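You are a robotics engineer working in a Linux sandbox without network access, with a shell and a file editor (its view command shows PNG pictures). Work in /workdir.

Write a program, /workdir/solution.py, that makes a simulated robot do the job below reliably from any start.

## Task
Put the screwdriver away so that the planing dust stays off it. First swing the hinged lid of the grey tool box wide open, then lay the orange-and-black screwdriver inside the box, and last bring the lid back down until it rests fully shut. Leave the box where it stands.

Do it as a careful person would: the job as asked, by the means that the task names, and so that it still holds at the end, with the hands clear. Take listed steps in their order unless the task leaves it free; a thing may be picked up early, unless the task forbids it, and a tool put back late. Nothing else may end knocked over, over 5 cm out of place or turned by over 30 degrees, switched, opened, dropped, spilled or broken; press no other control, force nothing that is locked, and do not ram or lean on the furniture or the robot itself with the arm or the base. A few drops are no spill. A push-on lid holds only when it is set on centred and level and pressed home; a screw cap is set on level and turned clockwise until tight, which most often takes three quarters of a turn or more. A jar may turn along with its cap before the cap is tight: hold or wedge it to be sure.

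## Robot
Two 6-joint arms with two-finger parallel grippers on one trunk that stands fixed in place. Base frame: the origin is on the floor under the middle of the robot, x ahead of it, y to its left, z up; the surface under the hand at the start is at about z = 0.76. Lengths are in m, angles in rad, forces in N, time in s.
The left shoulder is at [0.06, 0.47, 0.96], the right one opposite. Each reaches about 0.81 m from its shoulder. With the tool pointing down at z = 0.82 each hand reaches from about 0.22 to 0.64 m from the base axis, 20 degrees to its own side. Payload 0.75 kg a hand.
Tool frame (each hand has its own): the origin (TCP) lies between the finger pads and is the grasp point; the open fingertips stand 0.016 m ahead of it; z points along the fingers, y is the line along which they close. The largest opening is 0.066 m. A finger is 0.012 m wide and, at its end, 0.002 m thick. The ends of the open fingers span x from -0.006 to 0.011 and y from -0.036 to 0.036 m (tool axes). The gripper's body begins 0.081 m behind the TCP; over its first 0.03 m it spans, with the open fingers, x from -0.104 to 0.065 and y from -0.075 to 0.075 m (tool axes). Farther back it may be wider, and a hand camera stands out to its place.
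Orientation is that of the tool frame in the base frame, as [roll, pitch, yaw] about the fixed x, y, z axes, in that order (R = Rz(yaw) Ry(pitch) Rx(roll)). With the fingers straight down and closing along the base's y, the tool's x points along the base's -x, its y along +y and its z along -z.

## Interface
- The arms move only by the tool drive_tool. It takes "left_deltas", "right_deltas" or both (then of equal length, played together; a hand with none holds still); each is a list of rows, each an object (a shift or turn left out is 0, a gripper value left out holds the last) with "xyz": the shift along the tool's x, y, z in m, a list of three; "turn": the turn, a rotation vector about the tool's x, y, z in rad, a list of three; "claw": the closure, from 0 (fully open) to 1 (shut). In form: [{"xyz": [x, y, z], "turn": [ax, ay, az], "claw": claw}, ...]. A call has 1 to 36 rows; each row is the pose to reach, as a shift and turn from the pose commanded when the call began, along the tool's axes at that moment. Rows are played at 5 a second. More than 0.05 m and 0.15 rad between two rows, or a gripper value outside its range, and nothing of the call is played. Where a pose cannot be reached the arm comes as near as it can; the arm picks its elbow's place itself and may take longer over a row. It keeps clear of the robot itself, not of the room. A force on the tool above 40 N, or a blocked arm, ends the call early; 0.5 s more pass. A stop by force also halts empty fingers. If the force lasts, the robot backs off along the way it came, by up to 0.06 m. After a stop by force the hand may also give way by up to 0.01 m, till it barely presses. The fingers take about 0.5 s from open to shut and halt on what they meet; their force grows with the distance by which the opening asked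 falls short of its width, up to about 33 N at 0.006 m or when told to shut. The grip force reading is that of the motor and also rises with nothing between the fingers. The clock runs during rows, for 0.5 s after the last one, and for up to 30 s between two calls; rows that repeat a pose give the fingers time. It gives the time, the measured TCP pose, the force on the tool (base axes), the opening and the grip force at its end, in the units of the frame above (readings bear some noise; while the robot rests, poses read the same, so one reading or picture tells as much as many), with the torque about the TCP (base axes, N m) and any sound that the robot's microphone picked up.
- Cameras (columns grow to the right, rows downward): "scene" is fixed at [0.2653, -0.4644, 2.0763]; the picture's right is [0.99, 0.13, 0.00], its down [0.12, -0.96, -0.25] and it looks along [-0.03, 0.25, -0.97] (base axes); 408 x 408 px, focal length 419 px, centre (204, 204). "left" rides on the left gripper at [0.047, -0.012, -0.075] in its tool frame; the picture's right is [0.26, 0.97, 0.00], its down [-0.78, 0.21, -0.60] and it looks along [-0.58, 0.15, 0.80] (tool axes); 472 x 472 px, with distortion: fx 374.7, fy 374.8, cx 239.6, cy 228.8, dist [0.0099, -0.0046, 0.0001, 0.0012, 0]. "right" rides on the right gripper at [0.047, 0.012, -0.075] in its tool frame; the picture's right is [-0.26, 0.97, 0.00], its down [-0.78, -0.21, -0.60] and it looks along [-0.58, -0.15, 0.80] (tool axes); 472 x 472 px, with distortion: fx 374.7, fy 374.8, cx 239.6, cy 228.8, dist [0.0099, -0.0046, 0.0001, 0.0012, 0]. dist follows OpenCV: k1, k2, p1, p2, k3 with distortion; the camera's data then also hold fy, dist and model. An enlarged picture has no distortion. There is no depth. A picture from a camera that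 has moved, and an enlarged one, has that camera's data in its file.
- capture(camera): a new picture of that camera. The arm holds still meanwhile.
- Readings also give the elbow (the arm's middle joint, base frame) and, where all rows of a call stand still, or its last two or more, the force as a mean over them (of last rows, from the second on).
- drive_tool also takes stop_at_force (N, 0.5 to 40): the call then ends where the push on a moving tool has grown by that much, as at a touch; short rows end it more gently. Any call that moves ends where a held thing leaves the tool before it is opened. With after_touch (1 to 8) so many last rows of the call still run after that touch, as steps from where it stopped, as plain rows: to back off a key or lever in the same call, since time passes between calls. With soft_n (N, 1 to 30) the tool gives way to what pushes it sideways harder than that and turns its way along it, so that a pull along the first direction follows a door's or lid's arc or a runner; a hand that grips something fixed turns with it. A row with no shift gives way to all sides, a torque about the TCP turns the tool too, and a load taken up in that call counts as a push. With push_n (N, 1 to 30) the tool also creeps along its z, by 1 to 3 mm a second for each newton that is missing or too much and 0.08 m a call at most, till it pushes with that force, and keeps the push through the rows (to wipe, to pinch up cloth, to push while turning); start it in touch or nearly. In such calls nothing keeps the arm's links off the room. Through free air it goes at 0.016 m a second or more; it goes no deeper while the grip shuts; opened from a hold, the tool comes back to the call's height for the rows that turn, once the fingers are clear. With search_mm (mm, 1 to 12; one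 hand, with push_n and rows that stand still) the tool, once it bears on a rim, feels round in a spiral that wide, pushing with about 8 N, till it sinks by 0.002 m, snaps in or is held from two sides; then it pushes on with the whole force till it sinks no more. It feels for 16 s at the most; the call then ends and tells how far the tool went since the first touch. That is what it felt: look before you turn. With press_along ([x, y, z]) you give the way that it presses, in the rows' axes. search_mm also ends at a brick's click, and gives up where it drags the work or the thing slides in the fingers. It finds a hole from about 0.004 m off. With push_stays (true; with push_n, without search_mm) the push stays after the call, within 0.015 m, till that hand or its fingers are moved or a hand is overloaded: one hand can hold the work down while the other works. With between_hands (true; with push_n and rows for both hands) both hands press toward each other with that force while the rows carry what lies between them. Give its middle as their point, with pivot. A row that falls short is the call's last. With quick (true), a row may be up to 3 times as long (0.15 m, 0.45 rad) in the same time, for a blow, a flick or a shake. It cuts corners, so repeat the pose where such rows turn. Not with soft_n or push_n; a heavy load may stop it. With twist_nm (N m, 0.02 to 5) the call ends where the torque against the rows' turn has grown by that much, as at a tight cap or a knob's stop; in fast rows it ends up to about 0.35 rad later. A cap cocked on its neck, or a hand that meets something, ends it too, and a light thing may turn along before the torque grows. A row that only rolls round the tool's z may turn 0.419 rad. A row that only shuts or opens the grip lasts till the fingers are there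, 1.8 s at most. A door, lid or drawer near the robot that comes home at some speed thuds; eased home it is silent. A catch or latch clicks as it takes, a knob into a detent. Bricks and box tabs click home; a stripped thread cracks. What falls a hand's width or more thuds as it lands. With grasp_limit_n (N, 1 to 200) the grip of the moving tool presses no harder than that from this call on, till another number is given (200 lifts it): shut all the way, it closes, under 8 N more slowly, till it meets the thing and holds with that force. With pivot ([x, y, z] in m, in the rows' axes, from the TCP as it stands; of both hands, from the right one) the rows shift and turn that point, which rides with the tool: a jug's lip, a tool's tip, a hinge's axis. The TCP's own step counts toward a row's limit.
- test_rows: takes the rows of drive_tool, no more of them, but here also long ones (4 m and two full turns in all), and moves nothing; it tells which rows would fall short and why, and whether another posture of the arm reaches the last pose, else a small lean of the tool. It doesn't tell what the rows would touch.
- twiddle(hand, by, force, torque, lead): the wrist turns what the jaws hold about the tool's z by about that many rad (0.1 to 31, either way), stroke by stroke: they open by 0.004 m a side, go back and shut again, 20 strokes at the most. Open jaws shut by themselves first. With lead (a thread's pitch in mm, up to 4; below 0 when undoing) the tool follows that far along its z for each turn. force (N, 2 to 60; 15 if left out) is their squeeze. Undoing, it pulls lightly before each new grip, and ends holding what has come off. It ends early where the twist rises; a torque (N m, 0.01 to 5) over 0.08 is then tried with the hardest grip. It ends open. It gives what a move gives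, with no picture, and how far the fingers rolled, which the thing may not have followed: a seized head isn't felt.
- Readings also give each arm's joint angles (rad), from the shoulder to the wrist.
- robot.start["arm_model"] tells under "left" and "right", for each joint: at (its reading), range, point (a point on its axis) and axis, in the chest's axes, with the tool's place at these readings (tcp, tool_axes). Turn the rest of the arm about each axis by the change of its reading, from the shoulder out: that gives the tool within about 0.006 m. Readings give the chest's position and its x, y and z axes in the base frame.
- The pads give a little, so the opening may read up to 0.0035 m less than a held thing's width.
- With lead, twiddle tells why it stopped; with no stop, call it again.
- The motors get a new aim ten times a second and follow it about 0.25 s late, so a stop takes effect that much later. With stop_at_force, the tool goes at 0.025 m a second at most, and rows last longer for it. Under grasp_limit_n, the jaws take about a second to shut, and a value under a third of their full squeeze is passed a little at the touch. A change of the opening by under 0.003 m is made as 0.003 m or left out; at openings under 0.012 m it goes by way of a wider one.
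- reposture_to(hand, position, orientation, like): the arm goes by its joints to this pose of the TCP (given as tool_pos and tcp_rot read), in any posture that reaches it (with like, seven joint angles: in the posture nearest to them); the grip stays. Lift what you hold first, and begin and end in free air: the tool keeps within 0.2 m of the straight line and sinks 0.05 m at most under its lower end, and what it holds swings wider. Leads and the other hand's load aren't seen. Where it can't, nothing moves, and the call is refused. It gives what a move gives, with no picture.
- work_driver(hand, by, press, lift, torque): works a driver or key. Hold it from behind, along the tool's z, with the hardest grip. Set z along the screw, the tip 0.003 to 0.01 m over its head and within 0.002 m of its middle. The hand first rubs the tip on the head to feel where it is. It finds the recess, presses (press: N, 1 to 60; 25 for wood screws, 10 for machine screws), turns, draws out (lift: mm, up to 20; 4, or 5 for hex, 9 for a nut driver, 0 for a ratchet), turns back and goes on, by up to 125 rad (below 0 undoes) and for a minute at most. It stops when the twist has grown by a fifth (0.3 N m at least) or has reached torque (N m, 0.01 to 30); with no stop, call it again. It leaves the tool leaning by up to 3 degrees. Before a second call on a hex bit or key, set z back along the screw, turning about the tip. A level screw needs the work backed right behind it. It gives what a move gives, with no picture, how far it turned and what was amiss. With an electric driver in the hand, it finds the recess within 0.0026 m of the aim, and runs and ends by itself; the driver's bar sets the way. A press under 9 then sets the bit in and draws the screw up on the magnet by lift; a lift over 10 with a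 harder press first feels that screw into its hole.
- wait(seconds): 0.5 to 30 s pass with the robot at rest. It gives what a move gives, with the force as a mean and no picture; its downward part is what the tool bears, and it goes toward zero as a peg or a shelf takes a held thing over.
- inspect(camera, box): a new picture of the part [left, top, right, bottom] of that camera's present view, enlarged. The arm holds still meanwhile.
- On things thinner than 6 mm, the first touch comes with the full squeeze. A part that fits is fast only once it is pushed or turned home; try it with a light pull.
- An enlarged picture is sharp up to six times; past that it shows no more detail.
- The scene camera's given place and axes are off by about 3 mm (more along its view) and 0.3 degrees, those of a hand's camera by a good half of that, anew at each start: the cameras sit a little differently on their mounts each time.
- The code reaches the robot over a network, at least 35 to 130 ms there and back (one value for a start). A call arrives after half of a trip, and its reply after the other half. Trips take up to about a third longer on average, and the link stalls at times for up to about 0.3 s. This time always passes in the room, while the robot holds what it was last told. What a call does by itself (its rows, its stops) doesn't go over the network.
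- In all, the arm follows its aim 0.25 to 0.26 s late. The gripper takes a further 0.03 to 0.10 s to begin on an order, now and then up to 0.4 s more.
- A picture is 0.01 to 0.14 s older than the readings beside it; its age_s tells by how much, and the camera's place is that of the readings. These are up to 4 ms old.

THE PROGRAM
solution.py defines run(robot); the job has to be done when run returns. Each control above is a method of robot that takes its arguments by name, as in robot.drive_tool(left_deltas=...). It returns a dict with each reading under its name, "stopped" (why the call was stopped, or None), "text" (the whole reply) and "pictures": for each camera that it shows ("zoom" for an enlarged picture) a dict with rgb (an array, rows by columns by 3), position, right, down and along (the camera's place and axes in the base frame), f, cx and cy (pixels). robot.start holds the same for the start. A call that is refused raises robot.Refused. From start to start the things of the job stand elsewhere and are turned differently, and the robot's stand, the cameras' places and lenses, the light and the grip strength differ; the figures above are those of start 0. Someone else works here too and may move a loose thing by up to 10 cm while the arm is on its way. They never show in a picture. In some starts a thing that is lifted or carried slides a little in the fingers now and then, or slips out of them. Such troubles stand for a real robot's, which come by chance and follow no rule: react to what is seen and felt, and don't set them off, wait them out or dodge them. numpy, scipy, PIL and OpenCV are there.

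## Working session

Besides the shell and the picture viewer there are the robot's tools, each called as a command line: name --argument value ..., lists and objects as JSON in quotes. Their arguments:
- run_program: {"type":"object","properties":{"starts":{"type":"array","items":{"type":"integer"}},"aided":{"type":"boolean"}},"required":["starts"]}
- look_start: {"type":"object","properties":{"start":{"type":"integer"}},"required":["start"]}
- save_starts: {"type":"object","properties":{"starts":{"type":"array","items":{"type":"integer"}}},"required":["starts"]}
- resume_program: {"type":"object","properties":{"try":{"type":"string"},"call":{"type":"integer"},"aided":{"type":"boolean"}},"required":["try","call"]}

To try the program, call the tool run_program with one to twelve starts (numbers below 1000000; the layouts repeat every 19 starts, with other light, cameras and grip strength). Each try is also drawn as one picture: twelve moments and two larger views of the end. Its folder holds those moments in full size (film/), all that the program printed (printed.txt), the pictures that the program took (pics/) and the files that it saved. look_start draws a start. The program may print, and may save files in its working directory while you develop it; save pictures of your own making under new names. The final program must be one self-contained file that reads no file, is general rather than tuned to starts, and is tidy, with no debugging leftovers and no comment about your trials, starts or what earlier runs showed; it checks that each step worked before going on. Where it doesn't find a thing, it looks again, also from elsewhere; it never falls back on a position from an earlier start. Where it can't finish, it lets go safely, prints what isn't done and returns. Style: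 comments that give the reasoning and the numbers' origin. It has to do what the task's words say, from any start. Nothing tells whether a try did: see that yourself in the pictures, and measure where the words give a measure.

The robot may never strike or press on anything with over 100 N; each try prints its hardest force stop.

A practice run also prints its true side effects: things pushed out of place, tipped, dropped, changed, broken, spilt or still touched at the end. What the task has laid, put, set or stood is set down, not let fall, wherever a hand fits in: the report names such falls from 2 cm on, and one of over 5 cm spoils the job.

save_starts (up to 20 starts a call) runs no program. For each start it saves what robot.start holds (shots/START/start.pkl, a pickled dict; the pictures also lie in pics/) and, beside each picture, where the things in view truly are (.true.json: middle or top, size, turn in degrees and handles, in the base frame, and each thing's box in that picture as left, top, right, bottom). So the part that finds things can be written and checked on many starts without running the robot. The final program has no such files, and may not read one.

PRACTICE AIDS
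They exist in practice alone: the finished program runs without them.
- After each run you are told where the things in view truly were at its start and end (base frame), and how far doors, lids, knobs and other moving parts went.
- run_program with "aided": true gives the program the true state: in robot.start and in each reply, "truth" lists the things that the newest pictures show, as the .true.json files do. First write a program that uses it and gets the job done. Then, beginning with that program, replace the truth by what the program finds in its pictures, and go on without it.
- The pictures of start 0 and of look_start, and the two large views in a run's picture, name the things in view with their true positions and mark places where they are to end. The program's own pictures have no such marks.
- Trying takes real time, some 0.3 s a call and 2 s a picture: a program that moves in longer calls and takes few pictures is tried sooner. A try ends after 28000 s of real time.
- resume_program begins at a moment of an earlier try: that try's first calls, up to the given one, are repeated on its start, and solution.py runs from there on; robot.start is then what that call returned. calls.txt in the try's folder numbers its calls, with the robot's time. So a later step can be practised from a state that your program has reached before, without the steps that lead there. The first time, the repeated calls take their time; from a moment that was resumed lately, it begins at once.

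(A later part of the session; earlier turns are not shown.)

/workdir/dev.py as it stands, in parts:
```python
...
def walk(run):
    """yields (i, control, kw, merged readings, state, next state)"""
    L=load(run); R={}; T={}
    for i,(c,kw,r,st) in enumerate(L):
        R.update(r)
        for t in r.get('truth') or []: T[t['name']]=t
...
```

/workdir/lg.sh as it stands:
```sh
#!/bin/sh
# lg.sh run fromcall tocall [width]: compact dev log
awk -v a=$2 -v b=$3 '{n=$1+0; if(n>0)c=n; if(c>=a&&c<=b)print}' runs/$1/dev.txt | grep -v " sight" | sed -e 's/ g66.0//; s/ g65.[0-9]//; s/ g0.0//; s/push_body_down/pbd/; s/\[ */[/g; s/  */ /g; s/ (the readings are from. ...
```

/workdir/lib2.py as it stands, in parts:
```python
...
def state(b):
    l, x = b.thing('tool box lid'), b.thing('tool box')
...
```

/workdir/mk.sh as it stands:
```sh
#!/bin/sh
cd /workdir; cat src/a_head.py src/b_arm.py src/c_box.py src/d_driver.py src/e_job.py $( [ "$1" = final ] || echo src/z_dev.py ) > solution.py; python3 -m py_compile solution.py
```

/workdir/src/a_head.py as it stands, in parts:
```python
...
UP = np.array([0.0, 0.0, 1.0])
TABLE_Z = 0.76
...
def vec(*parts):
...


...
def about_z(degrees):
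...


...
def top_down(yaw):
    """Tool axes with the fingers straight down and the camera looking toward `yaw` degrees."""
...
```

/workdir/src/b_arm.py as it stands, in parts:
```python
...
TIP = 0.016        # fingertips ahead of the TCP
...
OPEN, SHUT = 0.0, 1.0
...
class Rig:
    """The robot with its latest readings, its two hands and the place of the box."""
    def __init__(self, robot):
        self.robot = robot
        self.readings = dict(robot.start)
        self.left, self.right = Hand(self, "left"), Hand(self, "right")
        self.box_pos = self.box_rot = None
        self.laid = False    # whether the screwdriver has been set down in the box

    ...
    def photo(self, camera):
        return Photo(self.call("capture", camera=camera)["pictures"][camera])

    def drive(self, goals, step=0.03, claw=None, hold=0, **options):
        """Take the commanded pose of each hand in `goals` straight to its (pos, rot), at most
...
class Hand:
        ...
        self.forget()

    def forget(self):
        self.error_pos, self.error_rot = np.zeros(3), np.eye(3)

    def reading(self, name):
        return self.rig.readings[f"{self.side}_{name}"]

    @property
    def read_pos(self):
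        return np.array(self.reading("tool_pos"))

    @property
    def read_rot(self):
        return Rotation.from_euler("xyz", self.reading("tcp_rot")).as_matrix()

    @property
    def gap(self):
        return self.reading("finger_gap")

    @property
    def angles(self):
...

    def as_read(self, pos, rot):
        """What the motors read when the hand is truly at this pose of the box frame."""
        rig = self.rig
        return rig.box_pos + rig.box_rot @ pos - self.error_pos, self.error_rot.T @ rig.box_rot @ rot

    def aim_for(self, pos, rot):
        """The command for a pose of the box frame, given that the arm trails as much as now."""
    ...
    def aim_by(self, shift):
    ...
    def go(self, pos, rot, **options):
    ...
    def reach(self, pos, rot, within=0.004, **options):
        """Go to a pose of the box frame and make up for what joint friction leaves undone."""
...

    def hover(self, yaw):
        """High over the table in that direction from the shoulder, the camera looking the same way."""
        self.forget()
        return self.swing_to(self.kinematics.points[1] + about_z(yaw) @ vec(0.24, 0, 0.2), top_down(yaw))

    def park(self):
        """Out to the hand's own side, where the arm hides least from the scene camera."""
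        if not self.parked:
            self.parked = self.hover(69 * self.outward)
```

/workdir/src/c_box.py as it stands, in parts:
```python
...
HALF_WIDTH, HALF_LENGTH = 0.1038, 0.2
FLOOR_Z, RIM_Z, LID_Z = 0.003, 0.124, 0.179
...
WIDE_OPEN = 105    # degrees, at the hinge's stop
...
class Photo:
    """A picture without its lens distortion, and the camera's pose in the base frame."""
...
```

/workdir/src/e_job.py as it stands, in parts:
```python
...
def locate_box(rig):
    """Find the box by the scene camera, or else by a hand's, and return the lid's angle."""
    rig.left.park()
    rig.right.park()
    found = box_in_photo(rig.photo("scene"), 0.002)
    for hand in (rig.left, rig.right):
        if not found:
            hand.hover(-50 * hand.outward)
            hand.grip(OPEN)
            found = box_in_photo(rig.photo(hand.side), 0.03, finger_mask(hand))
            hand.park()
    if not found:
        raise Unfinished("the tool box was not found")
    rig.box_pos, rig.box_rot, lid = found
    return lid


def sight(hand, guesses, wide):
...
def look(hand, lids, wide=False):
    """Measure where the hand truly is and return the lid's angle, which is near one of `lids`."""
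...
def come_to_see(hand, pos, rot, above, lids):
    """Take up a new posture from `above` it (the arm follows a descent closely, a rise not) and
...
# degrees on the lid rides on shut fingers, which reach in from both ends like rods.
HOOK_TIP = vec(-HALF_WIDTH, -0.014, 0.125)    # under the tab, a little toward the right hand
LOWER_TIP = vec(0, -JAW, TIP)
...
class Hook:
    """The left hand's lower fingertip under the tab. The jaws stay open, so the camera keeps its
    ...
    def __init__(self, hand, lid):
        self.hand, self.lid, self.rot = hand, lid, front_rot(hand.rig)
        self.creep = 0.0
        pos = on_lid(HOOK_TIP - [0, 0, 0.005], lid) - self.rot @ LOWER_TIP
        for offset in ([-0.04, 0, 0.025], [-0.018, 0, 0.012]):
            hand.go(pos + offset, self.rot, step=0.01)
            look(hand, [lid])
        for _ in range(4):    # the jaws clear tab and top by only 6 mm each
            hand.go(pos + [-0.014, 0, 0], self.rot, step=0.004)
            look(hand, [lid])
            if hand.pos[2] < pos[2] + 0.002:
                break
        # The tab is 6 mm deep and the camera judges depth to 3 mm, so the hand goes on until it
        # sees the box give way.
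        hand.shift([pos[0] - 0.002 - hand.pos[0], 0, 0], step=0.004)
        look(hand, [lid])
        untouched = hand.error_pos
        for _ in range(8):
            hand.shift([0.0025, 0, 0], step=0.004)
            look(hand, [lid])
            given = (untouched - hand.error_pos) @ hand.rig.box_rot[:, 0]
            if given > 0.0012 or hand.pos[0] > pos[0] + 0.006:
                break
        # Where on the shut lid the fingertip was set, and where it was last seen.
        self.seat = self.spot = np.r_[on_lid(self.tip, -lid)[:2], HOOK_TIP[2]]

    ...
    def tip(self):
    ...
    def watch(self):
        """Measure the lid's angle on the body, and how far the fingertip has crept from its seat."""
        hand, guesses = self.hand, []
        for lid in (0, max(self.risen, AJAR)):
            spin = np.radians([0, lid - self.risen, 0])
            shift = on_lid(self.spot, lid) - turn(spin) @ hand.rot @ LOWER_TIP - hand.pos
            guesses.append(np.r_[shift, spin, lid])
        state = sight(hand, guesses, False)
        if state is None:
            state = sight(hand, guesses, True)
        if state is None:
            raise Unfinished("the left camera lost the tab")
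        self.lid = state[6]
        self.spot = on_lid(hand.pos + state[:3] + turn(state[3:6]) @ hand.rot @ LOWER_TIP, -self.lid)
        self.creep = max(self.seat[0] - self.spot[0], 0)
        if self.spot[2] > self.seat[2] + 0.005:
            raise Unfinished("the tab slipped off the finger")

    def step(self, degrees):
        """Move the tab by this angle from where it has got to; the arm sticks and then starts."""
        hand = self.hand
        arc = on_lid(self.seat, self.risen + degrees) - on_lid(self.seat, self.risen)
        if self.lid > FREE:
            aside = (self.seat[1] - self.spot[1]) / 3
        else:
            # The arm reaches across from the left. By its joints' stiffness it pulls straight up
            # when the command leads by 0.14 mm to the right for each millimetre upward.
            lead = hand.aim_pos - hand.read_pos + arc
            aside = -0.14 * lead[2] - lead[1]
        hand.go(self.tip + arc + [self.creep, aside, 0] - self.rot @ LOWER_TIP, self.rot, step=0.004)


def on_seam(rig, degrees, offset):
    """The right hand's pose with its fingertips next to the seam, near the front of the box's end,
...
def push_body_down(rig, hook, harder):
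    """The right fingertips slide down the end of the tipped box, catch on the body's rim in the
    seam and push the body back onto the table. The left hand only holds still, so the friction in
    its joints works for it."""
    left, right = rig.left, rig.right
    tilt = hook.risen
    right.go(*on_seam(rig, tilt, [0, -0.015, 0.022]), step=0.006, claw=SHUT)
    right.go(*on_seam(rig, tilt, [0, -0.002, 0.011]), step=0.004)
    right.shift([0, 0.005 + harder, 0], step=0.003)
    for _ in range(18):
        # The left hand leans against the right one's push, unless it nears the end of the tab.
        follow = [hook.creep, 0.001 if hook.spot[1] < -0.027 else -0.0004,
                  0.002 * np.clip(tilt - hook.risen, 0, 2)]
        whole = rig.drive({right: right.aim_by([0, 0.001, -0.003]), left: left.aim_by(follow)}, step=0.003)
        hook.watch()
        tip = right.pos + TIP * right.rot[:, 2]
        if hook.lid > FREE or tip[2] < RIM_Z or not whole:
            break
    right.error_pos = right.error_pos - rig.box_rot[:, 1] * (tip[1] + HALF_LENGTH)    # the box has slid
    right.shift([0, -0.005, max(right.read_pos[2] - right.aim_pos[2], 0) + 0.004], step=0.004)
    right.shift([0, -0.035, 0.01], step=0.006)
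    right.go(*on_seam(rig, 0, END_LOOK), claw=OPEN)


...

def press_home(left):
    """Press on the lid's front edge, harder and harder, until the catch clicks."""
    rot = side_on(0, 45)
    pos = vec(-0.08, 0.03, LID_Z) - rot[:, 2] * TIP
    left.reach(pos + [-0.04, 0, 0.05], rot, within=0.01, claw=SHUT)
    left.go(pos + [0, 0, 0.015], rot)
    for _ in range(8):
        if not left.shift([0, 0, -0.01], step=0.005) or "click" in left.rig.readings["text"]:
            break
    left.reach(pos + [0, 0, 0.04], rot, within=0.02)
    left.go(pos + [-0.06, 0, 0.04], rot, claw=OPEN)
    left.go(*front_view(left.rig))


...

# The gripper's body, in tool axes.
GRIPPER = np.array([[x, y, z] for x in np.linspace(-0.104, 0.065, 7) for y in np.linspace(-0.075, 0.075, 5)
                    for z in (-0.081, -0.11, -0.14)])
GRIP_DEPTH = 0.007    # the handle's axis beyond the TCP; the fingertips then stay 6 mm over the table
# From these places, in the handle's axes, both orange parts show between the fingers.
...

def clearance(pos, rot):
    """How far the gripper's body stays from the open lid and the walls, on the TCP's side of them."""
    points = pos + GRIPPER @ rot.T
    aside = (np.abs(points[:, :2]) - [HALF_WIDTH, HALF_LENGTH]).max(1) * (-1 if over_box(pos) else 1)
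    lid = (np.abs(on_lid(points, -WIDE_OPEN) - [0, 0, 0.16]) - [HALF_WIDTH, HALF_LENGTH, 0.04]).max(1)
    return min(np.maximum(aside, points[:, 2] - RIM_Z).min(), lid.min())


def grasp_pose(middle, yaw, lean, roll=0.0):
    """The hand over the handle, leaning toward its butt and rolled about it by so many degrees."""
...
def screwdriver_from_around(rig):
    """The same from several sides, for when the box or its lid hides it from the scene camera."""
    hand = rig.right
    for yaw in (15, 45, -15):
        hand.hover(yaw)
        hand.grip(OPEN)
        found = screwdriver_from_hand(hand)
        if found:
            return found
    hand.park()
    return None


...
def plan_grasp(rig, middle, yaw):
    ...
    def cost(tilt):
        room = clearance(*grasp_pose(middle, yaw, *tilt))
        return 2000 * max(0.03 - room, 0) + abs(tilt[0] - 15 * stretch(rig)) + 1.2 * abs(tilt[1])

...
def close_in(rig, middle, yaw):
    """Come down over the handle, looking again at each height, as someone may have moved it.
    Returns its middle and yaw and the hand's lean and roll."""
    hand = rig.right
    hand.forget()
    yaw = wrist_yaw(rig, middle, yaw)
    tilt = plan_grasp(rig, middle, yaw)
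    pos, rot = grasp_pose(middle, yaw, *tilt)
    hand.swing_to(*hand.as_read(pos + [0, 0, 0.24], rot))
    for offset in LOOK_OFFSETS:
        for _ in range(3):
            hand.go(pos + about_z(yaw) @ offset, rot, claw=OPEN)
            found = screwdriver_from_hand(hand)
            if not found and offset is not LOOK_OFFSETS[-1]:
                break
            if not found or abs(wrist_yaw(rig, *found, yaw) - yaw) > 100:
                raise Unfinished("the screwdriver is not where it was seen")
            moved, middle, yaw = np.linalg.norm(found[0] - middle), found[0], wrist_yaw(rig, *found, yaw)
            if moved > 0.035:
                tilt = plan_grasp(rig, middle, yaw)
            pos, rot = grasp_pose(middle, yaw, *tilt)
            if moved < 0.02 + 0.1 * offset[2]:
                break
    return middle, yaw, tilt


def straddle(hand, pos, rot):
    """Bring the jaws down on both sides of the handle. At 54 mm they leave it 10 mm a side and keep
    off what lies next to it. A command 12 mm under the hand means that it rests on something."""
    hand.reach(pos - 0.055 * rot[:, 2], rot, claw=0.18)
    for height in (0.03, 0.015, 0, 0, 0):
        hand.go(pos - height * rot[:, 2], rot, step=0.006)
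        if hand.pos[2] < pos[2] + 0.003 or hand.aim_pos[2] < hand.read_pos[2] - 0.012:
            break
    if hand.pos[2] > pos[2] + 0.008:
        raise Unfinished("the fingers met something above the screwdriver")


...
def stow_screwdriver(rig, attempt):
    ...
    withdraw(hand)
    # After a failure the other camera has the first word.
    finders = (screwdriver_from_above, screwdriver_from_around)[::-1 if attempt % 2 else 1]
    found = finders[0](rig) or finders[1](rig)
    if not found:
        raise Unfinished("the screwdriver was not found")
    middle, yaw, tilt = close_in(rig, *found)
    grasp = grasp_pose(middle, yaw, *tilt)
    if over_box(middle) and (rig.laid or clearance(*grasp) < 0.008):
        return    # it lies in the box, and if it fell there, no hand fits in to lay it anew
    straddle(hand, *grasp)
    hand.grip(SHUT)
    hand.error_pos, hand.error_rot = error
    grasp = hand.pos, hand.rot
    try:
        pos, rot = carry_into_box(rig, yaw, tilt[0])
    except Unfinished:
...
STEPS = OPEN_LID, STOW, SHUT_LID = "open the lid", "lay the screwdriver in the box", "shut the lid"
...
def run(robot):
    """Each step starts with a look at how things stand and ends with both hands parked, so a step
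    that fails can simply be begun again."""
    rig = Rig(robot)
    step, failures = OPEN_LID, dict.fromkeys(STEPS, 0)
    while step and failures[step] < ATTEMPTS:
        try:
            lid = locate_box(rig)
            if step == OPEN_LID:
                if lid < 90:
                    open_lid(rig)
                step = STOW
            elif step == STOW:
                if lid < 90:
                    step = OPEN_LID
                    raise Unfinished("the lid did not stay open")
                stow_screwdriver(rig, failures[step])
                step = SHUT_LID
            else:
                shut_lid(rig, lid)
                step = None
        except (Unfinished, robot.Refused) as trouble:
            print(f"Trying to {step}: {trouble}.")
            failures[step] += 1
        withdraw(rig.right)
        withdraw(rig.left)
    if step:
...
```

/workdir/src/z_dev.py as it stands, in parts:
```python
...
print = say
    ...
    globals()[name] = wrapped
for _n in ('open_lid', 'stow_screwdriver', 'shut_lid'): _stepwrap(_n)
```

```bash
cd /workdir; ./lg.sh 053_start101 10 72 190 | cut -c1-175; ./lg.sh 053_start109 30 60 190 | cut -c1-175
```

```text
10 open_lid r [-68 -257 175] p42 lag [1 2 0] F [2 -2 7] |[0.403, -0.038] -91 t0 lid -0.0
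12 __init__ l [-158 -16 183] p6 lag [1 0 4] F [0 -4 4] |[0.403, -0.038] -91 t0 lid -0.0
14 __init__ l [-134 -14 167] p6 lag [1 -1 3] F [-1 -3 4] |[0.403, -0.038] -91 t0 lid -0.0
16 __init__ l [-129 -13 150] p6 lag [0 -2 7] F [1 19 5] |[0.403, -0.038] -91 t0 lid -0.0
18 __init__ l [-120 -12 150] p6 lag [2 -3 7] F [-2 18 6] |[0.403, -0.038] -91 t0 lid -0.0
20 __init__ l [-117 -11 150] p6 lag [1 -3 8] F [-2 12 4] |[0.403, -0.038] -91 t0 lid -0.0
22 __init__ l [-116 -13 150] p6 lag [2 -2 7] F [-2 19 5] |[0.403, -0.038] -91 t0 lid -0.0
24 __init__ l [-116 -13 150] p6 lag [4 -2 7] F [-4 16 6] |[0.403, -0.038] -91 t0 lid -0.0
26 __init__ l [-116 -14 149] p6 lag [7 -2 7] F [-6 16 5] |[0.403, -0.038] -91 t0 lid -0.0
28 __init__ l [-115 -15 149] p6 lag [8 0 8] F [-6 20 6] |[0.404, -0.038] -91 t0 lid -0.0
30 __init__ l [-113 -15 150] p6 lag [8 0 7] F [-6 16 7] |[0.406, -0.039] -91 t0 lid -0.0
32 step l [-113 -17 153] p6 lag [6 -1 15] F [-3 19 3] |[0.409, -0.039] -91 t0 lid -0.0
33 step l [-112 -18 158] p7 lag [4 -2 21] F [-4 24 0] |[0.409, -0.04] -91 t0 lid 0.1
34 step l [-111 -18 159] p6 lag [4 -3 31] F [-3 10 -5] |[0.41, -0.04] -91 t0 lid 0.1
35 step l [-110 -20 161] p6 lag [2 -4 39] F [-2 -5 -12] |[0.411, -0.041] -90 t1 lid 0.1
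36 step l [-108 -22 164] p6 lag [1 -5 47] F [-2 2 -16] |[0.413, -0.041] -90 t1 lid 0.1 |1.3 -0.0 0.0,-16
38 step l [-106 -24 169] p6 lag [0 -5 54] F [0 0 -19] |[0.412, -0.043] -90 t3 lid 0.1 |2.6 -0.0 0.0,-17
40 step l [-106 -28 173] p6 lag [0 -5 56] F [-1 -1 -19] |[0.411, -0.046] -89 t4 lid 0.1 |3.8 -0.0 0.0,-17
42 pbd r [-70 -228 167] p42 lag [5 2 4] F [-10 -4 2] |[0.411, -0.046] -88 t5 lid 0.1
43 pbd r [-69 -216 158] p42 lag [6 4 4] F [-12 -7 5] |[0.412, -0.044] -87 t5 lid 0.1
44 pbd r [-68 -211 158] p42 lag [5 5 4] F [-13 -9 4] |[0.413, -0.041] -86 t5 lid 0.1
45 pbd l [-102 -28 178] p6 lag [-4 -5 51] F [2 1 -16] r [-67 -209 155] p42 lag [4 3 4] F [-14 -9 5] |[0.413, -0.04] -85 t5 lid 0.1 |5.1 -0.0 0.5,-17
48 pbd l [-101 -28 178] p7 lag [-4 -6 51] F [3 8 -17] r [-66 -208 155] p42 lag [3 3 1] F [-9 -9 9] |[0.413, -0.038] -85 t5 lid 0.1 |5.1 -0.0 0.8,-17
51 pbd l [-105 -31 185] p6 lag [0 -3 45] F [-1 0 -10] r [-64 -206 151] p42 lag [1 3 2] F [-5 -2 5] |[0.417, -0.036] -83 t0 lid 6.6 |6.9 6.3 4.5,-19
54 pbd r [-65 -214 151] p42 lag [1 0 6] F [0 2 -2] |[0.417, -0.036] -83 t0 lid 7.7
55 pbd r [-63 -250 157] p42 lag [0 0 9] F [13 3 -7] |[0.417, -0.036] -83 t0 lid 8.0
56 pbd r [-70 -256 176] p42 lag [0 0 8] F [13 2 -5] |[0.417, -0.036] -83 t0 lid 8.1 |8.5 6.7 7.0,-12
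58 step l [-102 -35 195] p6 lag [5 0 34] F [-4 8 -6] |[0.417, -0.036] -83 t0 lid 9.6 |9.9 10.5 1.6,-8
60 step l [-97 -38 206] p6 lag [4 0 34] F [-2 8 -7] |[0.417, -0.036] -83 t0 lid 12.6 |12.9 11.8 1.7,-7
62 step l [-93 -41 216] p6 lag [4 1 34] F [-4 8 -7] |[0.418, -0.037] -83 t0 lid 15.5 |15.8 13.9 3.3,-8
64 step l [-91 -44 217] p6 lag [5 1 34] F [-6 5 -7] |[0.419, -0.037] -83 t0 lid 15.7 |15.9 14.3 2.5,-6
66 step l [-86 -46 229] p6 lag [3 1 22] F [-2 16 -2] |[0.42, -0.038] -82 t0 lid 19.0 |19.4 19.4 0.9,-7
69 open_lid r [-56 -243 191] p8 lag [4 0 4] F [-10 2 4] |[0.42, -0.038] -82 t0 lid 19.1
70 open_lid r [-57 -227 170] p7 lag [4 1 2] F [-10 -1 6] |[0.42, -0.038] -82 t0 lid 19.1
71 open_lid r [-58 -184 162] p8 lag [4 1 2] F [-9 -3 7] |[0.42, -0.038] -82 t0 lid 19.2
72 open_lid l [-107 -48 230] p5 lag [-2 3 20] F [2 -17 -2] |[0.419, -0.038] -82 t0 lid 17.1

30 step l [-112 -20 164] p6 lag [3 -6 51] F [-2 -3 -19] |[0.373, -0.001] -80 t1 lid 0.1 |1.2 -0.0 0.0,-18
32 step l [-110 -25 190] p5 lag [2 -4 36] F [-2 0 -11] |[0.376, -0.002] -80 t0 lid 7.5 |8.2 7.3 0.9,-21
34 step l [-108 -25 203] p5 lag [2 -2 34] F [-2 -6 -10] |[0.376, -0.002] -80 t0 lid 11.3 |11.9 11.9 2.4,-20
36 step l [-107 -26 204] p6 lag [4 0 33] F [-1 -10 -10] |[0.376, -0.002] -80 t0 lid 11.6 |12.2 12.4 2.8,-20
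38 step l [-107 -26 206] p6 lag [6 2 31] F [-3 -24 -9] |[0.376, -0.002] -80 t0 lid 12.1 |12.7 12.9 2.7,-20
40 step l [-105 -25 206] p6 lag [7 4 31] F [-3 -10 -9] |[0.377, -0.002] -80 t0 lid 12.2 |12.8 13.0 2.1,-19
42 step l [-100 -23 218] p6 lag [7 3 30] F [-3 -26 -8] |[0.378, -0.001] -80 t0 lid 15.4 |16.0 16.2 1.5,-19
45 open_lid r [-60 -242 168] p9 lag [4 0 4] F [-12 -1 4] |[0.38, 0.0] -80 t0 lid 15.6
46 open_lid r [-59 -227 152] p7 lag [3 1 2] F [-9 -2 7] |[0.381, 0.001] -80 t0 lid 15.6
47 open_lid r [-61 -185 143] p8 lag [3 2 3] F [-11 -4 6] |[0.381, 0.001] -80 t0 lid 15.8
48 open_lid l [-116 -20 224] p6 lag [-1 -1 24] F [2 7 -5] |[0.381, 0.001] -80 t0 lid 11.8
49 open_lid r [-56 -184 155] p8 lag [4 3 19] F [2 -4 -14] |[0.382, 0.002] -80 t0 lid 16.7
50 open_lid r [-55 -184 168] p8 lag [3 3 21] F [-1 -2 -14] |[0.381, 0.003] -80 t0 lid 21.1
51 withdraw l [-175 -18 241] p6 lag [-2 -1 7] F [4 22 2] |[0.381, 0.004] -80 t0 lid 21.1
52 withdraw l [-177 -21 257] p6 lag [-1 1 30] F [1 1 -8] |[0.382, 0.005] -80 t0 lid 21.1
53 withdraw l [-180 71 442] p6 lag [1 10 18] F [-1 -17 3] |[0.382, 0.006] -80 t0 lid 21.1
54 swing l [-101 723 395] p89 lag [33 -644 61] F [5 9 7] |[0.383, 0.008] -80 t0 lid 20.9
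55 swing l [-83 342 307] p12 lag [-81 370 93] F [9 8 2] |[0.384, 0.009] -80 t0 lid 20.7
56 come_to_see l [-86 309 182] p12 lag [-1 0 1] F [0 2 6] |[0.385, 0.011] -80 t0 lid 20.5
58 open_lid l [87 278 309] p8 lag [4 0 7] F [-12 2 0] |[0.386, 0.013] -79 t0 lid 20.0
59 open_lid l [115 182 302] p8 lag [2 -2 6] F [-13 4 -1] |[0.387, 0.014] -79 t0 lid 19.8
60 open_lid r [-51 -182 184] p8 lag [2 0 18] F [11 3 -13] |[0.387, 0.014] -79 t0 lid 23.6
```

```bash
cd /workdir; cp src/e_job.py e_job_053.py; python3 - <<'E'
s=open('src/e_job.py').read()
def rep(a,b):
    global s
    assert s.count(a)==1,(s.count(a),a)
    s=s.replace(a,b)
rep("HOOK_TIP = vec(-HALF_WIDTH, -0.014, 0.125)","HOOK_TIP = vec(-HALF_WIDTH, -0.01, 0.125)")
rep("""        # sees the box give way.
""","""        # sees the box give way or its command leads by 10 mm, which is about 8 N.
        hand.rig.touched = True
""")
rep("""            if given > 0.0012 or hand.pos[0] > pos[0] + 0.006:
""","""            if given > 0.0012 or hand.lead[0] > 0.01 or hand.pos[0] > pos[0] + 0.006:
""")
rep("""            guesses.append(np.r_[shift, spin, lid])
""","""            # The box may have slid sideways by more than one fit's reach, which is 4 mm.
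            guesses += [np.r_[shift + [0, slid, 0], spin, lid] for slid in (0.007, 0, -0.007, -0.014, -0.021)]
""")
rep("""            lead = hand.aim_pos - hand.read_pos + arc
""","""            lead = hand.aim_pos - hand.read_pos + arc
""")
rep("""    tilt = hook.risen
    right.go(*on_seam(rig, tilt, [0, -0.015, 0.022]), step=0.006, claw=SHUT)
    right.go(*on_seam(rig, tilt, [0, -0.002, 0.011]), step=0.004)
""","""    tilt, slid = hook.risen, hook.tip[1] - hook.spot[1]
    right.go(*on_seam(rig, tilt, [0, slid - 0.015, 0.022]), step=0.006, claw=SHUT)
    # With a lead toward the robot, the fingertips drag the tab onto the hook rather than off it.
    right.go(*on_seam(rig, tilt, [-0.002 - right.lead[0], slid - 0.002, 0.011]), step=0.004)
""")
rep("max(right.read_pos[2] - right.aim_pos[2], 0) + 0.004","max(-right.lead[2], 0) + 0.004")
rep("hand.aim_pos[2] < hand.read_pos[2] - 0.012","hand.lead[2] < -0.012")
rep("""    rig.box_pos, rig.box_rot, lid = found
""","""    rig.box_pos, rig.box_rot, lid = found
    if not rig.touched:    # whatever moved it so far was not the robot
        rig.home = rig.box_pos, rig.box_rot
""")
rep("""def press_home(left):""","""def on_wall(hand):
    \"\"\"The hand from above, with its jaws on both sides of the open box's front wall.\"\"\"
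    return vec(0.002 - HALF_WIDTH, 0.15 * hand.outward, RIM_Z - 0.008), top_down(-90 * hand.outward)


def drift(rig):
    \"\"\"By how much the robot has shifted the box, at the end that has moved most.\"\"\"
    ends = np.array([[0, -HALF_LENGTH, 0], [0, HALF_LENGTH, 0]])
    return np.linalg.norm(rig.box_pos - rig.home[0] + ends @ (rig.box_rot - rig.home[1]).T, axis=1).max()


def put_back(rig):
    \"\"\"The empty box slides at 6 N, so forcing its catch shifts it by a centimetre or two. Both hands
    pinch its front wall and slide it back to where it stood.\"\"\"
    hands = rig.left, rig.right
    for hand in hands:
        pos, rot = on_wall(hand)
        outward = vec(0, hand.outward, 0)
        come_to_see(hand, pos + 0.07 * outward + [0.04, 0, 0.12], rot, 0.1 * outward + 0.06 * UP, [WIDE_OPEN])
        hand.go(pos + 0.05 * UP, rot)
        look(hand, [WIDE_OPEN])
        hand.go(pos + 0.03 * UP, rot)
        hand.reach(pos, rot, step=0.01)
    rig.drive({hand: hand.aim_by([0, 0, 0]) for hand in hands}, claw=SHUT, hold=4)
    rig.box_pos, rig.box_rot = rig.home
    for _ in range(3):
        if not rig.drive({hand: hand.aim_for(*on_wall(hand)) for hand in hands}, step=0.005):
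            break
    # With its lead taken back, a hand does not jump when it lets go.
    rig.drive({hand: hand.aim_by(-hand.lead * [1, 1, 0]) for hand in hands}, claw=OPEN, hold=3)


def press_home(left):""")
rep("""# The gripper's body, in tool axes.
GRIPPER = np.array([[x, y, z] for x in np.linspace(-0.104, 0.065, 7) for y in np.linspace(-0.075, 0.075, 5)
                    for z in (-0.081, -0.11, -0.14)])
""","""# The gripper's body and the backs of its fingers, in tool axes.
GRIPPER = np.array([[x, y, z] for x in np.linspace(-0.104, 0.065, 7) for y in np.linspace(-0.075, 0.075, 5)
                    for z in (-0.081, -0.11, -0.14)] + [[x, y, -0.04] for x in (-0.015, 0.015) for y in (-0.05, 0.05)])
PLATFORM_X, PLATFORM_Z = 0.18, 0.83    # the front edge of the robot's own platform, in the base frame
""")
rep('''def clearance(pos, rot):
    """How far the gripper's body stays from the open lid and the walls, on the TCP's side of them."""
    points = pos + GRIPPER @ rot.T
''','''def clearance(rig, pos, rot):
    """How far the gripper stays from the platform, the open lid and the walls, on the TCP's side."""
    points = pos + GRIPPER @ rot.T
    platform = ((rig.box_pos + points @ rig.box_rot.T)[:, ::2] - [PLATFORM_X, PLATFORM_Z]).max(1)
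''')
rep("return min(np.maximum(aside, points[:, 2] - RIM_Z).min(), lid.min())","return min(np.maximum(aside, points[:, 2] - RIM_Z).min(), lid.min(), platform.min())")
rep("room = clearance(*grasp_pose(middle, yaw, *tilt))","room = clearance(rig, *grasp_pose(middle, yaw, *tilt))")
rep("clearance(*grasp) < 0.008","clearance(rig, *grasp) < 0.008")
rep("""            hand.go(pos + about_z(yaw) @ offset, rot, claw=OPEN)
""","""            view = pos + about_z(yaw) @ offset
            if (rig.box_pos + rig.box_rot @ view)[0] < PLATFORM_X + 0.065:
                view[2] = max(view[2], PLATFORM_Z - TABLE_Z + TIP + 0.025)
            hand.go(view, rot, claw=OPEN)
""")
rep("""    hand.reach(pos - 0.055 * rot[:, 2], rot, claw=0.18)
""","""    above = pos - 0.055 * rot[:, 2]
    hand.go(vec(*above[:2], max(above[2], hand.pos[2])), rot, claw=0.18)
    hand.reach(above, rot)
""")
rep("""    for yaw in (15, 45, -15):
        hand.hover(yaw)
""","""    for yaw, facing in ((-30, 70), (15, 15), (45, 45), (50, -45)):
        hand.hover(yaw, facing)
""")
rep("hand.hover(-50 * hand.outward)","hand.hover(-50 * hand.outward, -50 * hand.outward)")
rep("""    step, failures = OPEN_LID, dict.fromkeys(STEPS, 0)
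""","""    step, failures, corrections = OPEN_LID, dict.fromkeys(STEPS, 0), 0
""")
rep("""                stow_screwdriver(rig, failures[step])
                step = SHUT_LID
""","""                if drift(rig) > 0.012 and corrections < 2:
                    corrections += 1
                    put_back(rig)
                else:
                    rig.touched = False
                    stow_screwdriver(rig, failures[step])
                    step = SHUT_LID
""")
open('src/e_job.py','w').write(s)
s=open('src/b_arm.py').read()
rep('''    def hover(self, yaw):
        """High over the table in that direction from the shoulder, the camera looking the same way."""''','''    def hover(self, yaw, facing):
        """High over the table in the direction `yaw` from the shoulder, the camera toward `facing`."""''')
rep("vec(0.24, 0, 0.2), top_down(yaw))","vec(0.24, 0, 0.2), top_down(facing))")
rep("self.hover(69 * self.outward)","self.hover(69 * self.outward, 69 * self.outward)")
rep("""        self.laid = False ""","""        self.home = None        # where the box stood before the robot touched it
        self.touched = False    # whether the robot may have shifted it from there
        self.laid = False    """)
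rep('''    def as_read(self''','''    @property
    def lead(self):
        """How far the command is ahead of the reading, in the box's axes."""
        return self.rig.box_rot.T @ (self.aim_pos - self.read_pos)

    def as_read(self''')
open('src/b_arm.py','w').write(s)
s=open('src/z_dev.py').read()
rep("('open_lid', 'stow_screwdriver', 'shut_lid')","('open_lid', 'put_back', 'stow_screwdriver', 'shut_lid')")
open('src/z_dev.py','w').write(s)
E
./mk.sh
cat > t20.py <<'E'
from dev import *
class FR:
    def __init__(s,R): s.start=R
for run in sys.argv[1:]:
    hook=None;out=[];prev=None
    for i,c,kw,R,st,nx in walk(run):
        if i==0: rig=Rig(FR(R)); continue
        w=st['where']; rig.readings=R; rig.box_pos,rig.box_rot=st['box']; h=rig.left; h.error_pos,h.error_rot,h.aim_pos,h.aim_rot=st['left']
        if w[0]=='step' and prev is not None and prev[0]['where'][0]=='sight' and prev[0]['where'][1]=='look':
            hook=Hook.__new__(Hook); hook.hand=h; rig.readings=prev[1]; hook.lid=0; hook.seat=hook.spot=np.r_[hook.tip[:2],HOOK_TIP[2]]; rig.readings=R; out.append('NEW')
        if w==['sight','watch'] and prev[0]['where']!=w:
            rig.photo=lambda cam:Photo(R['pictures'][cam]); t=time.time()
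            try: hook.watch(); out.append('%.1f/%.1f/%.1f,%.0f'%(hook.risen,hook.lid,hook.creep*1000,hook.spot[1]*1000))
            except Unfinished as e: out.append('FAIL')
            dt=time.time()-t
        prev=(st,R)
    print(run,' '.join(out).replace('-0.0','0').replace('0.0,',','),'%.2fs'%dt)
E
python3 t20.py 053_start105 053_start103 053_start101 047_start8 047_start17 053_start111
```

```text
053_start105 NEW 2.1/0/,-16 2.3/0/,-15 2.8/0/,-15 5.5/0/,-16 6.4/0/1.0,-39 6.4/0/1.5,-39 6.2/0.0/1.7,-39 7.1/0.0/1.7,-38 FAIL NEW 2.2/0/,-14 3.1/0/,-12 6.0/0/0.2,-12 6.7/0/0.7,-26 6.7/0/0.6,-27 6.6/0.0/0.7,-28 6.1/0.0/0.3,-28 5.9/0.0/0.5,-30 5.4/0.0/0.7,-30 9.2/8.8/,-32 10.3/10.5/2.0,-32 11.1/11.4/3.1,-31 11.0/11.4/1.6,-25 14.4/14.9/0.4,-20 0.11s
053_start103 NEW 1.1/0/,-18 2.0/0/,-20 2.6/0/,-21 2.4/0/,-21 4.7/0/,-21 5.4/0/3.2,-36 FAIL NEW 3.2/0/,-34 4.8/0/,-38 5.3/0/,-38 5.2/0.0/,-38 4.5/0.0/,-39 4.0/0.0/,-39 3.5/0.0/,-40 2.9/0/,-42 2.4/0/,-42 FAIL NEW 1.2/2.3/,-10 1.1/2.2/,-10 2.3/2.4/,-12 3.7/3.7/,-15 7.3/7.1/,-16 10.7/11.3/,-13 12.8/13.4/,-13 16.1/16.5/,-12 0.15s
053_start101 NEW 1.3/0/,-16 2.6/0/,-17 3.8/0/,-17 5.1/0/1.9,-28 5.1/0/2.2,-32 6.9/7.0/0.2,-34 8.5/7.1/4.1,-24 9.9/8.7/5.1,-37 12.9/11.7/3.0,-40 15.8/14.0/0.7,-45 15.9/14.2/,-43 19.4/19.5/,-45 0.15s
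047_start8 NEW 2.1/0/,-18 4.5/0/,-18 5.5/0/0.8,-34 5.4/0.0/0.8,-35 5.4/0.0/0.5,-36 9.0/9.1/1.6,-40 9.5/9.7/2.0,-39 10.8/10.9/2.4,-34 10.5/10.7/0.8,-29 13.7/14.1/2.1,-23 13.9/14.5/0.9,-19 16.9/17.5/0.4,-17 0.14s
047_start17 NEW 1.4/0/0.2,-19 2.6/0/0.1,-19 4.1/0/0.5,-18 5.3/0/1.2,-35 5.5/0/0.7,-36 5.4/0/0.7,-36 5.3/0.0/0.5,-37 9.4/9.6/3.2,-40 10.1/10.3/4.8,-40 11.2/11.6/4.6,-38 11.3/11.9/,-32 14.4/15.1/1.5,-26 0.15s
053_start111 NEW 2.7/0/,-19 4.8/0.0/,-18 5.4/0/0.1,-25 5.6/0.0/0.3,-28 5.4/0.0/0.2,-29 8.0/7.4/1.4,-31 8.8/8.0/0.9,-31 12.0/12.1/4.0,-28 12.6/12.7/1.8,-26 15.3/15.5/0.8,-22 0.15s
```

```bash
cd /workdir; python3 - <<'E'
s=open('src/e_job.py').read()
def rep(a,b):
    global s
    assert s.count(a)==1,(s.count(a),a)
    s=s.replace(a,b)
rep("        self.creep = 0.0\n","        self.creep = self.twist = 0.0\n")
rep("spin = np.radians([0, lid - self.risen, 0])","spin = vec(0, np.radians(lid - self.risen), self.twist)")
rep("        self.lid = state[6]\n","        self.twist, self.lid = state[5:]\n")
open('src/e_job.py','w').write(s)
E
./mk.sh; sed -i 's/hook.lid=0;/hook.lid=hook.twist=0;/' t20.py; python3 t20.py 053_start101 047_start6 053_start105
```

```text
053_start101 NEW 1.3/0/,-16 2.6/0/,-17 3.8/0/,-17 5.1/0/0.6,-21 5.1/0/0.6,-17 6.9/7.4/,-18 8.5/7.6/3.3,-23 9.9/10.1/5.0,-24 12.9/13.3/3.0,-27 15.8/16.3/1.7,-31 15.9/16.4/1.6,-32 19.4/0/2.5,-35 0.15s
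047_start6 NEW 1.8/0/,-16 2.9/0/,-16 3.2/0/,-16 5.9/0/,-16 6.7/0/2.9,-24 9.2/9.1/4.6,-22 9.8/9.7/4.4,-21 10.2/10.2/3.8,-19 10.2/10.4/1.0,-17 13.3/13.6/1.7,-15 16.2/16.6/1.5,-14 0.16s
053_start105 NEW 2.1/0/,-16 2.3/0/,-15 2.8/0/,-15 5.5/0/,-16 6.4/0/1.0,-39 6.4/0.0/1.8,-38 6.2/0.0/1.7,-39 7.1/0.0/1.6,-39 FAIL NEW 2.2/0/,-14 3.1/0/,-12 6.0/0/0.2,-12 6.7/0/0.8,-26 6.7/0/0.4,-28 6.6/0/0.5,-28 6.1/0.0/0.3,-28 5.9/0.0/0.5,-30 5.4/0.0/0.7,-30 9.2/8.8/,-32 10.3/10.5/2.0,-32 11.1/11.4/3.1,-31 11.0/11.4/1.6,-25 14.4/14.9/0.4,-20 0.14s
```

run_program --starts '[101,103,105,107,112,102,109,116,127,119,118,114]' --aided true

```text
start 101: the program ran to its end; ended at 305 s after 223 calls; force stops 0; side effects: none; picture: runs/054_start101/film.png
truly, at the start (base frame, m): tool box lid middle [0.402, -0.038, 0.927], turned to -0.0 degrees (shut 0.0, open 105.0); cross screwdriver middle [0.331, -0.413, 0.775], turned -62.0 degrees; tool box middle [0.403, -0.038, 0.821], turned -91.0 degrees
truly, at the end (base frame, m): tool box lid middle [0.399, -0.035, 0.927], turned to -0.0 degrees (shut 0.0, open 105.0); cross screwdriver middle [0.399, -0.064, 0.779], turned 88.0 degrees; tool box middle [0.4, -0.035, 0.822], turned -92.0 degrees
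truly, parts that move: tool box lid turns from 0 (shut) to 105 (open) degrees: -0 at the start, -0 to 105 on the way, -0 at the end
The screwdriver lies in the tool box and the lid is shut.

start 103: the program ran to its end; ended at 314 s after 216 calls; force stops 0; side effects: none; picture: runs/054_start103/film.png
truly, at the start (base frame, m): tool box lid middle [0.364, -0.022, 0.927], turned to -0.0 degrees (shut 0.0, open 105.0); cross screwdriver middle [0.313, -0.323, 0.775], turned -18.0 degrees; tool box middle [0.365, -0.022, 0.821], turned -87.0 degrees
truly, at the end (base frame, m): tool box lid middle [0.361, -0.021, 0.927], turned to -0.0 degrees (shut 0.0, open 105.0); cross screwdriver middle [0.368, -0.053, 0.779], turned 91.0 degrees; tool box middle [0.362, -0.021, 0.822], turned -87.0 degrees
truly, parts that move: tool box lid turns from 0 (shut) to 105 (open) degrees: -0 at the start, -0 to 105 on the way, -0 at the end
The screwdriver lies in the tool box and the lid is shut.

start 105: the program ran to its end; ended at 353 s after 245 calls; force stops 0; side effects: none; picture: runs/054_start105/film.png
truly, at the start (base frame, m): tool box lid middle [0.393, 0.015, 0.927], turned to -0.0 degrees (shut 0.0, open 105.0); cross screwdriver middle [0.417, -0.255, 0.775], turned 173.0 degrees; tool box middle [0.394, 0.015, 0.821], turned -87.0 degrees
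truly, at the end (base frame, m): tool box lid middle [0.393, 0.017, 0.927], turned to -0.0 degrees (shut 0.0, open 105.0); cross screwdriver middle [0.404, 0.014, 0.779], turned 89.0 degrees; tool box middle [0.394, 0.017, 0.822], turned -87.0 degrees
truly, parts that move: tool box lid turns from 0 (shut) to 105 (open) degrees: -0 at the start, -0 to 105 on the way, -0 at the end
Trying to lay the screwdriver in the box: the screwdriver was not seen to lie in the box.
The screwdriver lies in the tool box and the lid is shut.

start 107: the program ran to its end; ended at 301 s after 220 calls; force stops 0; side effects: none; picture: runs/054_start107/film.png
truly, at the start (base frame, m): tool box lid middle [0.304, 0.051, 0.927], turned to -0.0 degrees (shut 0.0, open 105.0); cross screwdriver middle [0.287, -0.301, 0.775], turned -33.0 degrees; tool box middle [0.305, 0.051, 0.821], turned -91.0 degrees
truly, at the end (base frame, m): tool box lid middle [0.297, 0.049, 0.927], turned to -0.0 degrees (shut 0.0, open 105.0); cross screwdriver middle [0.297, -0.004, 0.779], turned 89.0 degrees; tool box middle [0.298, 0.049, 0.822], turned -91.0 degrees
truly, parts that move: tool box lid turns from 0 (shut) to 105 (open) degrees: -0 at the start, -0 to 105 on the way, -0 at the end
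The screwdriver lies in the tool box and the lid is shut.

start 112: the program ran to its end; ended at 349 s after 252 calls; force stops 0; side effects: none; picture: runs/054_start112/film.png
truly, at the start (base frame, m): tool box lid middle [0.424, -0.012, 0.927], turned to -0.0 degrees (shut 0.0, open 105.0); cross screwdriver middle [0.477, -0.363, 0.768], turned -157.0 degrees; tool box middle [0.425, -0.012, 0.821], turned -92.0 degrees
truly, at the end (base frame, m): tool box lid middle [0.421, -0.009, 0.927], turned to -0.0 degrees (shut 0.0, open 105.0); cross screwdriver middle [0.419, -0.049, 0.772], turned 82.0 degrees; tool box middle [0.422, -0.009, 0.822], turned -92.0 degrees
truly, parts that move: tool box lid turns from 0 (shut) to 105 (open) degrees: -0 at the start, -0 to 105 on the way, -0 at the end
Trying to lay the screwdriver in the box: the fingers have no hold of the screwdriver's handle.
The screwdriver lies in the tool box and the lid is shut.

start 102: the program ran to its end; ended at 262 s after 166 calls; force stops 0; side effects: none; picture: runs/054_start102/film.png
truly, at the start (base frame, m): tool box lid middle [0.364, -0.048, 0.927], turned to -0.0 degrees (shut 0.0, open 105.0); cross screwdriver middle [0.369, -0.394, 0.775], turned -123.0 degrees; tool box middle [0.365, -0.048, 0.821], turned -79.0 degrees
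truly, at the end (base frame, m): tool box lid middle [0.367, -0.038, 0.927], turned to -0.0 degrees (shut 0.0, open 105.0); cross screwdriver middle [0.376, -0.1, 0.779], turned 107.0 degrees; tool box middle [0.368, -0.038, 0.822], turned -78.0 degrees
truly, parts that move: tool box lid turns from 0 (shut) to 105 (open) degrees: -0 at the start, -0 to 105 on the way, -0 at the end
The screwdriver lies in the tool box and the lid is shut.

start 109: the program ran to its end; ended at 346 s after 244 calls; force stops 0; side effects: none; picture: runs/054_start109/film.png
truly, at the start (base frame, m): tool box lid middle [0.365, 0.0, 0.927], turned to -0.0 degrees (shut 0.0, open 105.0); cross screwdriver middle [0.409, -0.368, 0.775], turned 81.0 degrees; tool box middle [0.366, 0.0, 0.821], turned -81.0 degrees
truly, at the end (base frame, m): tool box lid middle [0.361, 0.005, 0.927], turned to -0.0 degrees (shut 0.0, open 105.0); cross screwdriver middle [0.371, -0.026, 0.779], turned 98.0 degrees; tool box middle [0.362, 0.005, 0.822], turned -80.0 degrees
truly, parts that move: tool box lid turns from 0 (shut) to 105 (open) degrees: -0 at the start, -0 to 105 on the way, -0 at the end
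Trying to open the lid: the tab slipped off the finger.
The screwdriver lies in the tool box and the lid is shut.

start 116: the program ran to its end; ended at 299 s after 211 calls; force stops 0; side effects: none; picture: runs/054_start116/film.png
truly, at the start (base frame, m): tool box lid middle [0.363, 0.057, 0.927], turned to -0.0 degrees (shut 0.0, open 105.0); cross screwdriver middle [0.422, -0.384, 0.775], turned -98.0 degrees; tool box middle [0.364, 0.057, 0.821], turned -86.0 degrees
truly, at the end (base frame, m): tool box lid middle [0.361, 0.057, 0.931], turned to 2.4 degrees (shut 0.0, open 105.0); cross screwdriver middle [0.348, 0.024, 0.779], turned 100.0 degrees; tool box middle [0.36, 0.057, 0.822], turned -86.0 degrees
truly, parts that move: tool box lid turns from 0 (shut) to 105 (open) degrees: -0 at the start, -0 to 105 on the way, 2.4 at the end
The screwdriver lies in the tool box and the lid is shut.

start 127: the program ran to its end; ended at 297 s after 213 calls; force stops 0; side effects: none; picture: runs/054_start127/film.png
truly, at the start (base frame, m): tool box lid middle [0.372, 0.025, 0.927], turned to -0.0 degrees (shut 0.0, open 105.0); cross screwdriver middle [0.307, -0.29, 0.775], turned 64.0 degrees; tool box middle [0.373, 0.025, 0.821], turned -90.0 degrees
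truly, at the end (base frame, m): tool box lid middle [0.369, 0.027, 0.927], turned to -0.0 degrees (shut 0.0, open 105.0); cross screwdriver middle [0.369, -0.009, 0.779], turned 86.0 degrees; tool box middle [0.37, 0.027, 0.822], turned -90.0 degrees
truly, parts that move: tool box lid turns from 0 (shut) to 105 (open) degrees: -0 at the start, -0 to 105 on the way, -0 at the end
The screwdriver lies in the tool box and the lid is shut.

start 119: the program ran to its end; ended at 242 s after 170 calls; force stops 0; side effects: none; picture: runs/054_start119/film.png
truly, at the start (base frame, m): tool box lid middle [0.369, 0.016, 0.927], turned to -0.0 degrees (shut 0.0, open 105.0); cross screwdriver middle [0.372, -0.476, 0.775], turned 117.0 degrees; tool box middle [0.37, 0.016, 0.821], turned -91.0 degrees
truly, at the end (base frame, m): tool box lid middle [0.378, 0.018, 0.927], turned to -0.0 degrees (shut 0.0, open 105.0); cross screwdriver middle [0.383, -0.013, 0.779], turned 89.0 degrees; tool box middle [0.379, 0.018, 0.822], turned -90.0 degrees
truly, parts that move: tool box lid turns from 0 (shut) to 105 (open) degrees: -0 at the start, -0 to 105 on the way, -0 at the end
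The screwdriver lies in the tool box and the lid is shut.

start 118: the program ran to its end; ended at 420 s after 297 calls; force stops 0; side effects: screwdriver was dropped, not set down; cross screwdriver was let fall 11 cm into its place; picture: runs/054_start118/film.png
truly, at the start (base frame, m): tool box lid middle [0.354, 0.154, 0.927], turned to -0.0 degrees (shut 0.0, open 105.0); cross screwdriver middle [0.409, -0.226, 0.775], turned -93.0 degrees; tool box middle [0.355, 0.154, 0.821], turned -84.0 degrees
truly, at the end (base frame, m): tool box lid middle [0.518, 0.174, 0.977], turned to 105.0 degrees (shut 0.0, open 105.0); cross screwdriver middle [0.347, -0.153, 0.775], turned -134.0 degrees; tool box middle [0.344, 0.155, 0.822], turned -84.0 degrees
truly, parts that move: tool box lid turns from 0 (shut) to 105 (open) degrees: -0 at the start, -0 to 105 on the way, 105 at the end
Trying to lay the screwdriver in the box: the hand did not get over the middle of the box.
Trying to lay the screwdriver in the box: the fingers met something above the screwdriver.
Trying to lay the screwdriver in the box: the fingers met something above the screwdriver.
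Trying to lay the screwdriver in the box: the fingers met something above the screwdriver.
Trying to lay the screwdriver in the box: the fingers met something above the screwdriver.
Not done: lay the screwdriver in the box; shut the lid.

start 114: the program ran to its end; ended at 312 s after 223 calls; force stops 0; side effects: none; picture: runs/054_start114/film.png
truly, at the start (base frame, m): tool box lid middle [0.334, 0.026, 0.927], turned to -0.0 degrees (shut 0.0, open 105.0); cross screwdriver middle [0.409, -0.5, 0.775], turned -123.0 degrees; tool box middle [0.335, 0.026, 0.821], turned -100.0 degrees
truly, at the end (base frame, m): tool box lid middle [0.33, 0.029, 0.927], turned to -0.0 degrees (shut 0.0, open 105.0); cross screwdriver middle [0.324, -0.016, 0.779], turned 78.0 degrees; tool box middle [0.331, 0.029, 0.822], turned -99.0 degrees
truly, parts that move: tool box lid turns from 0 (shut) to 105 (open) degrees: -0 at the start, -0 to 105 on the way, -0 at the end
The screwdriver lies in the tool box and the lid is shut.
```

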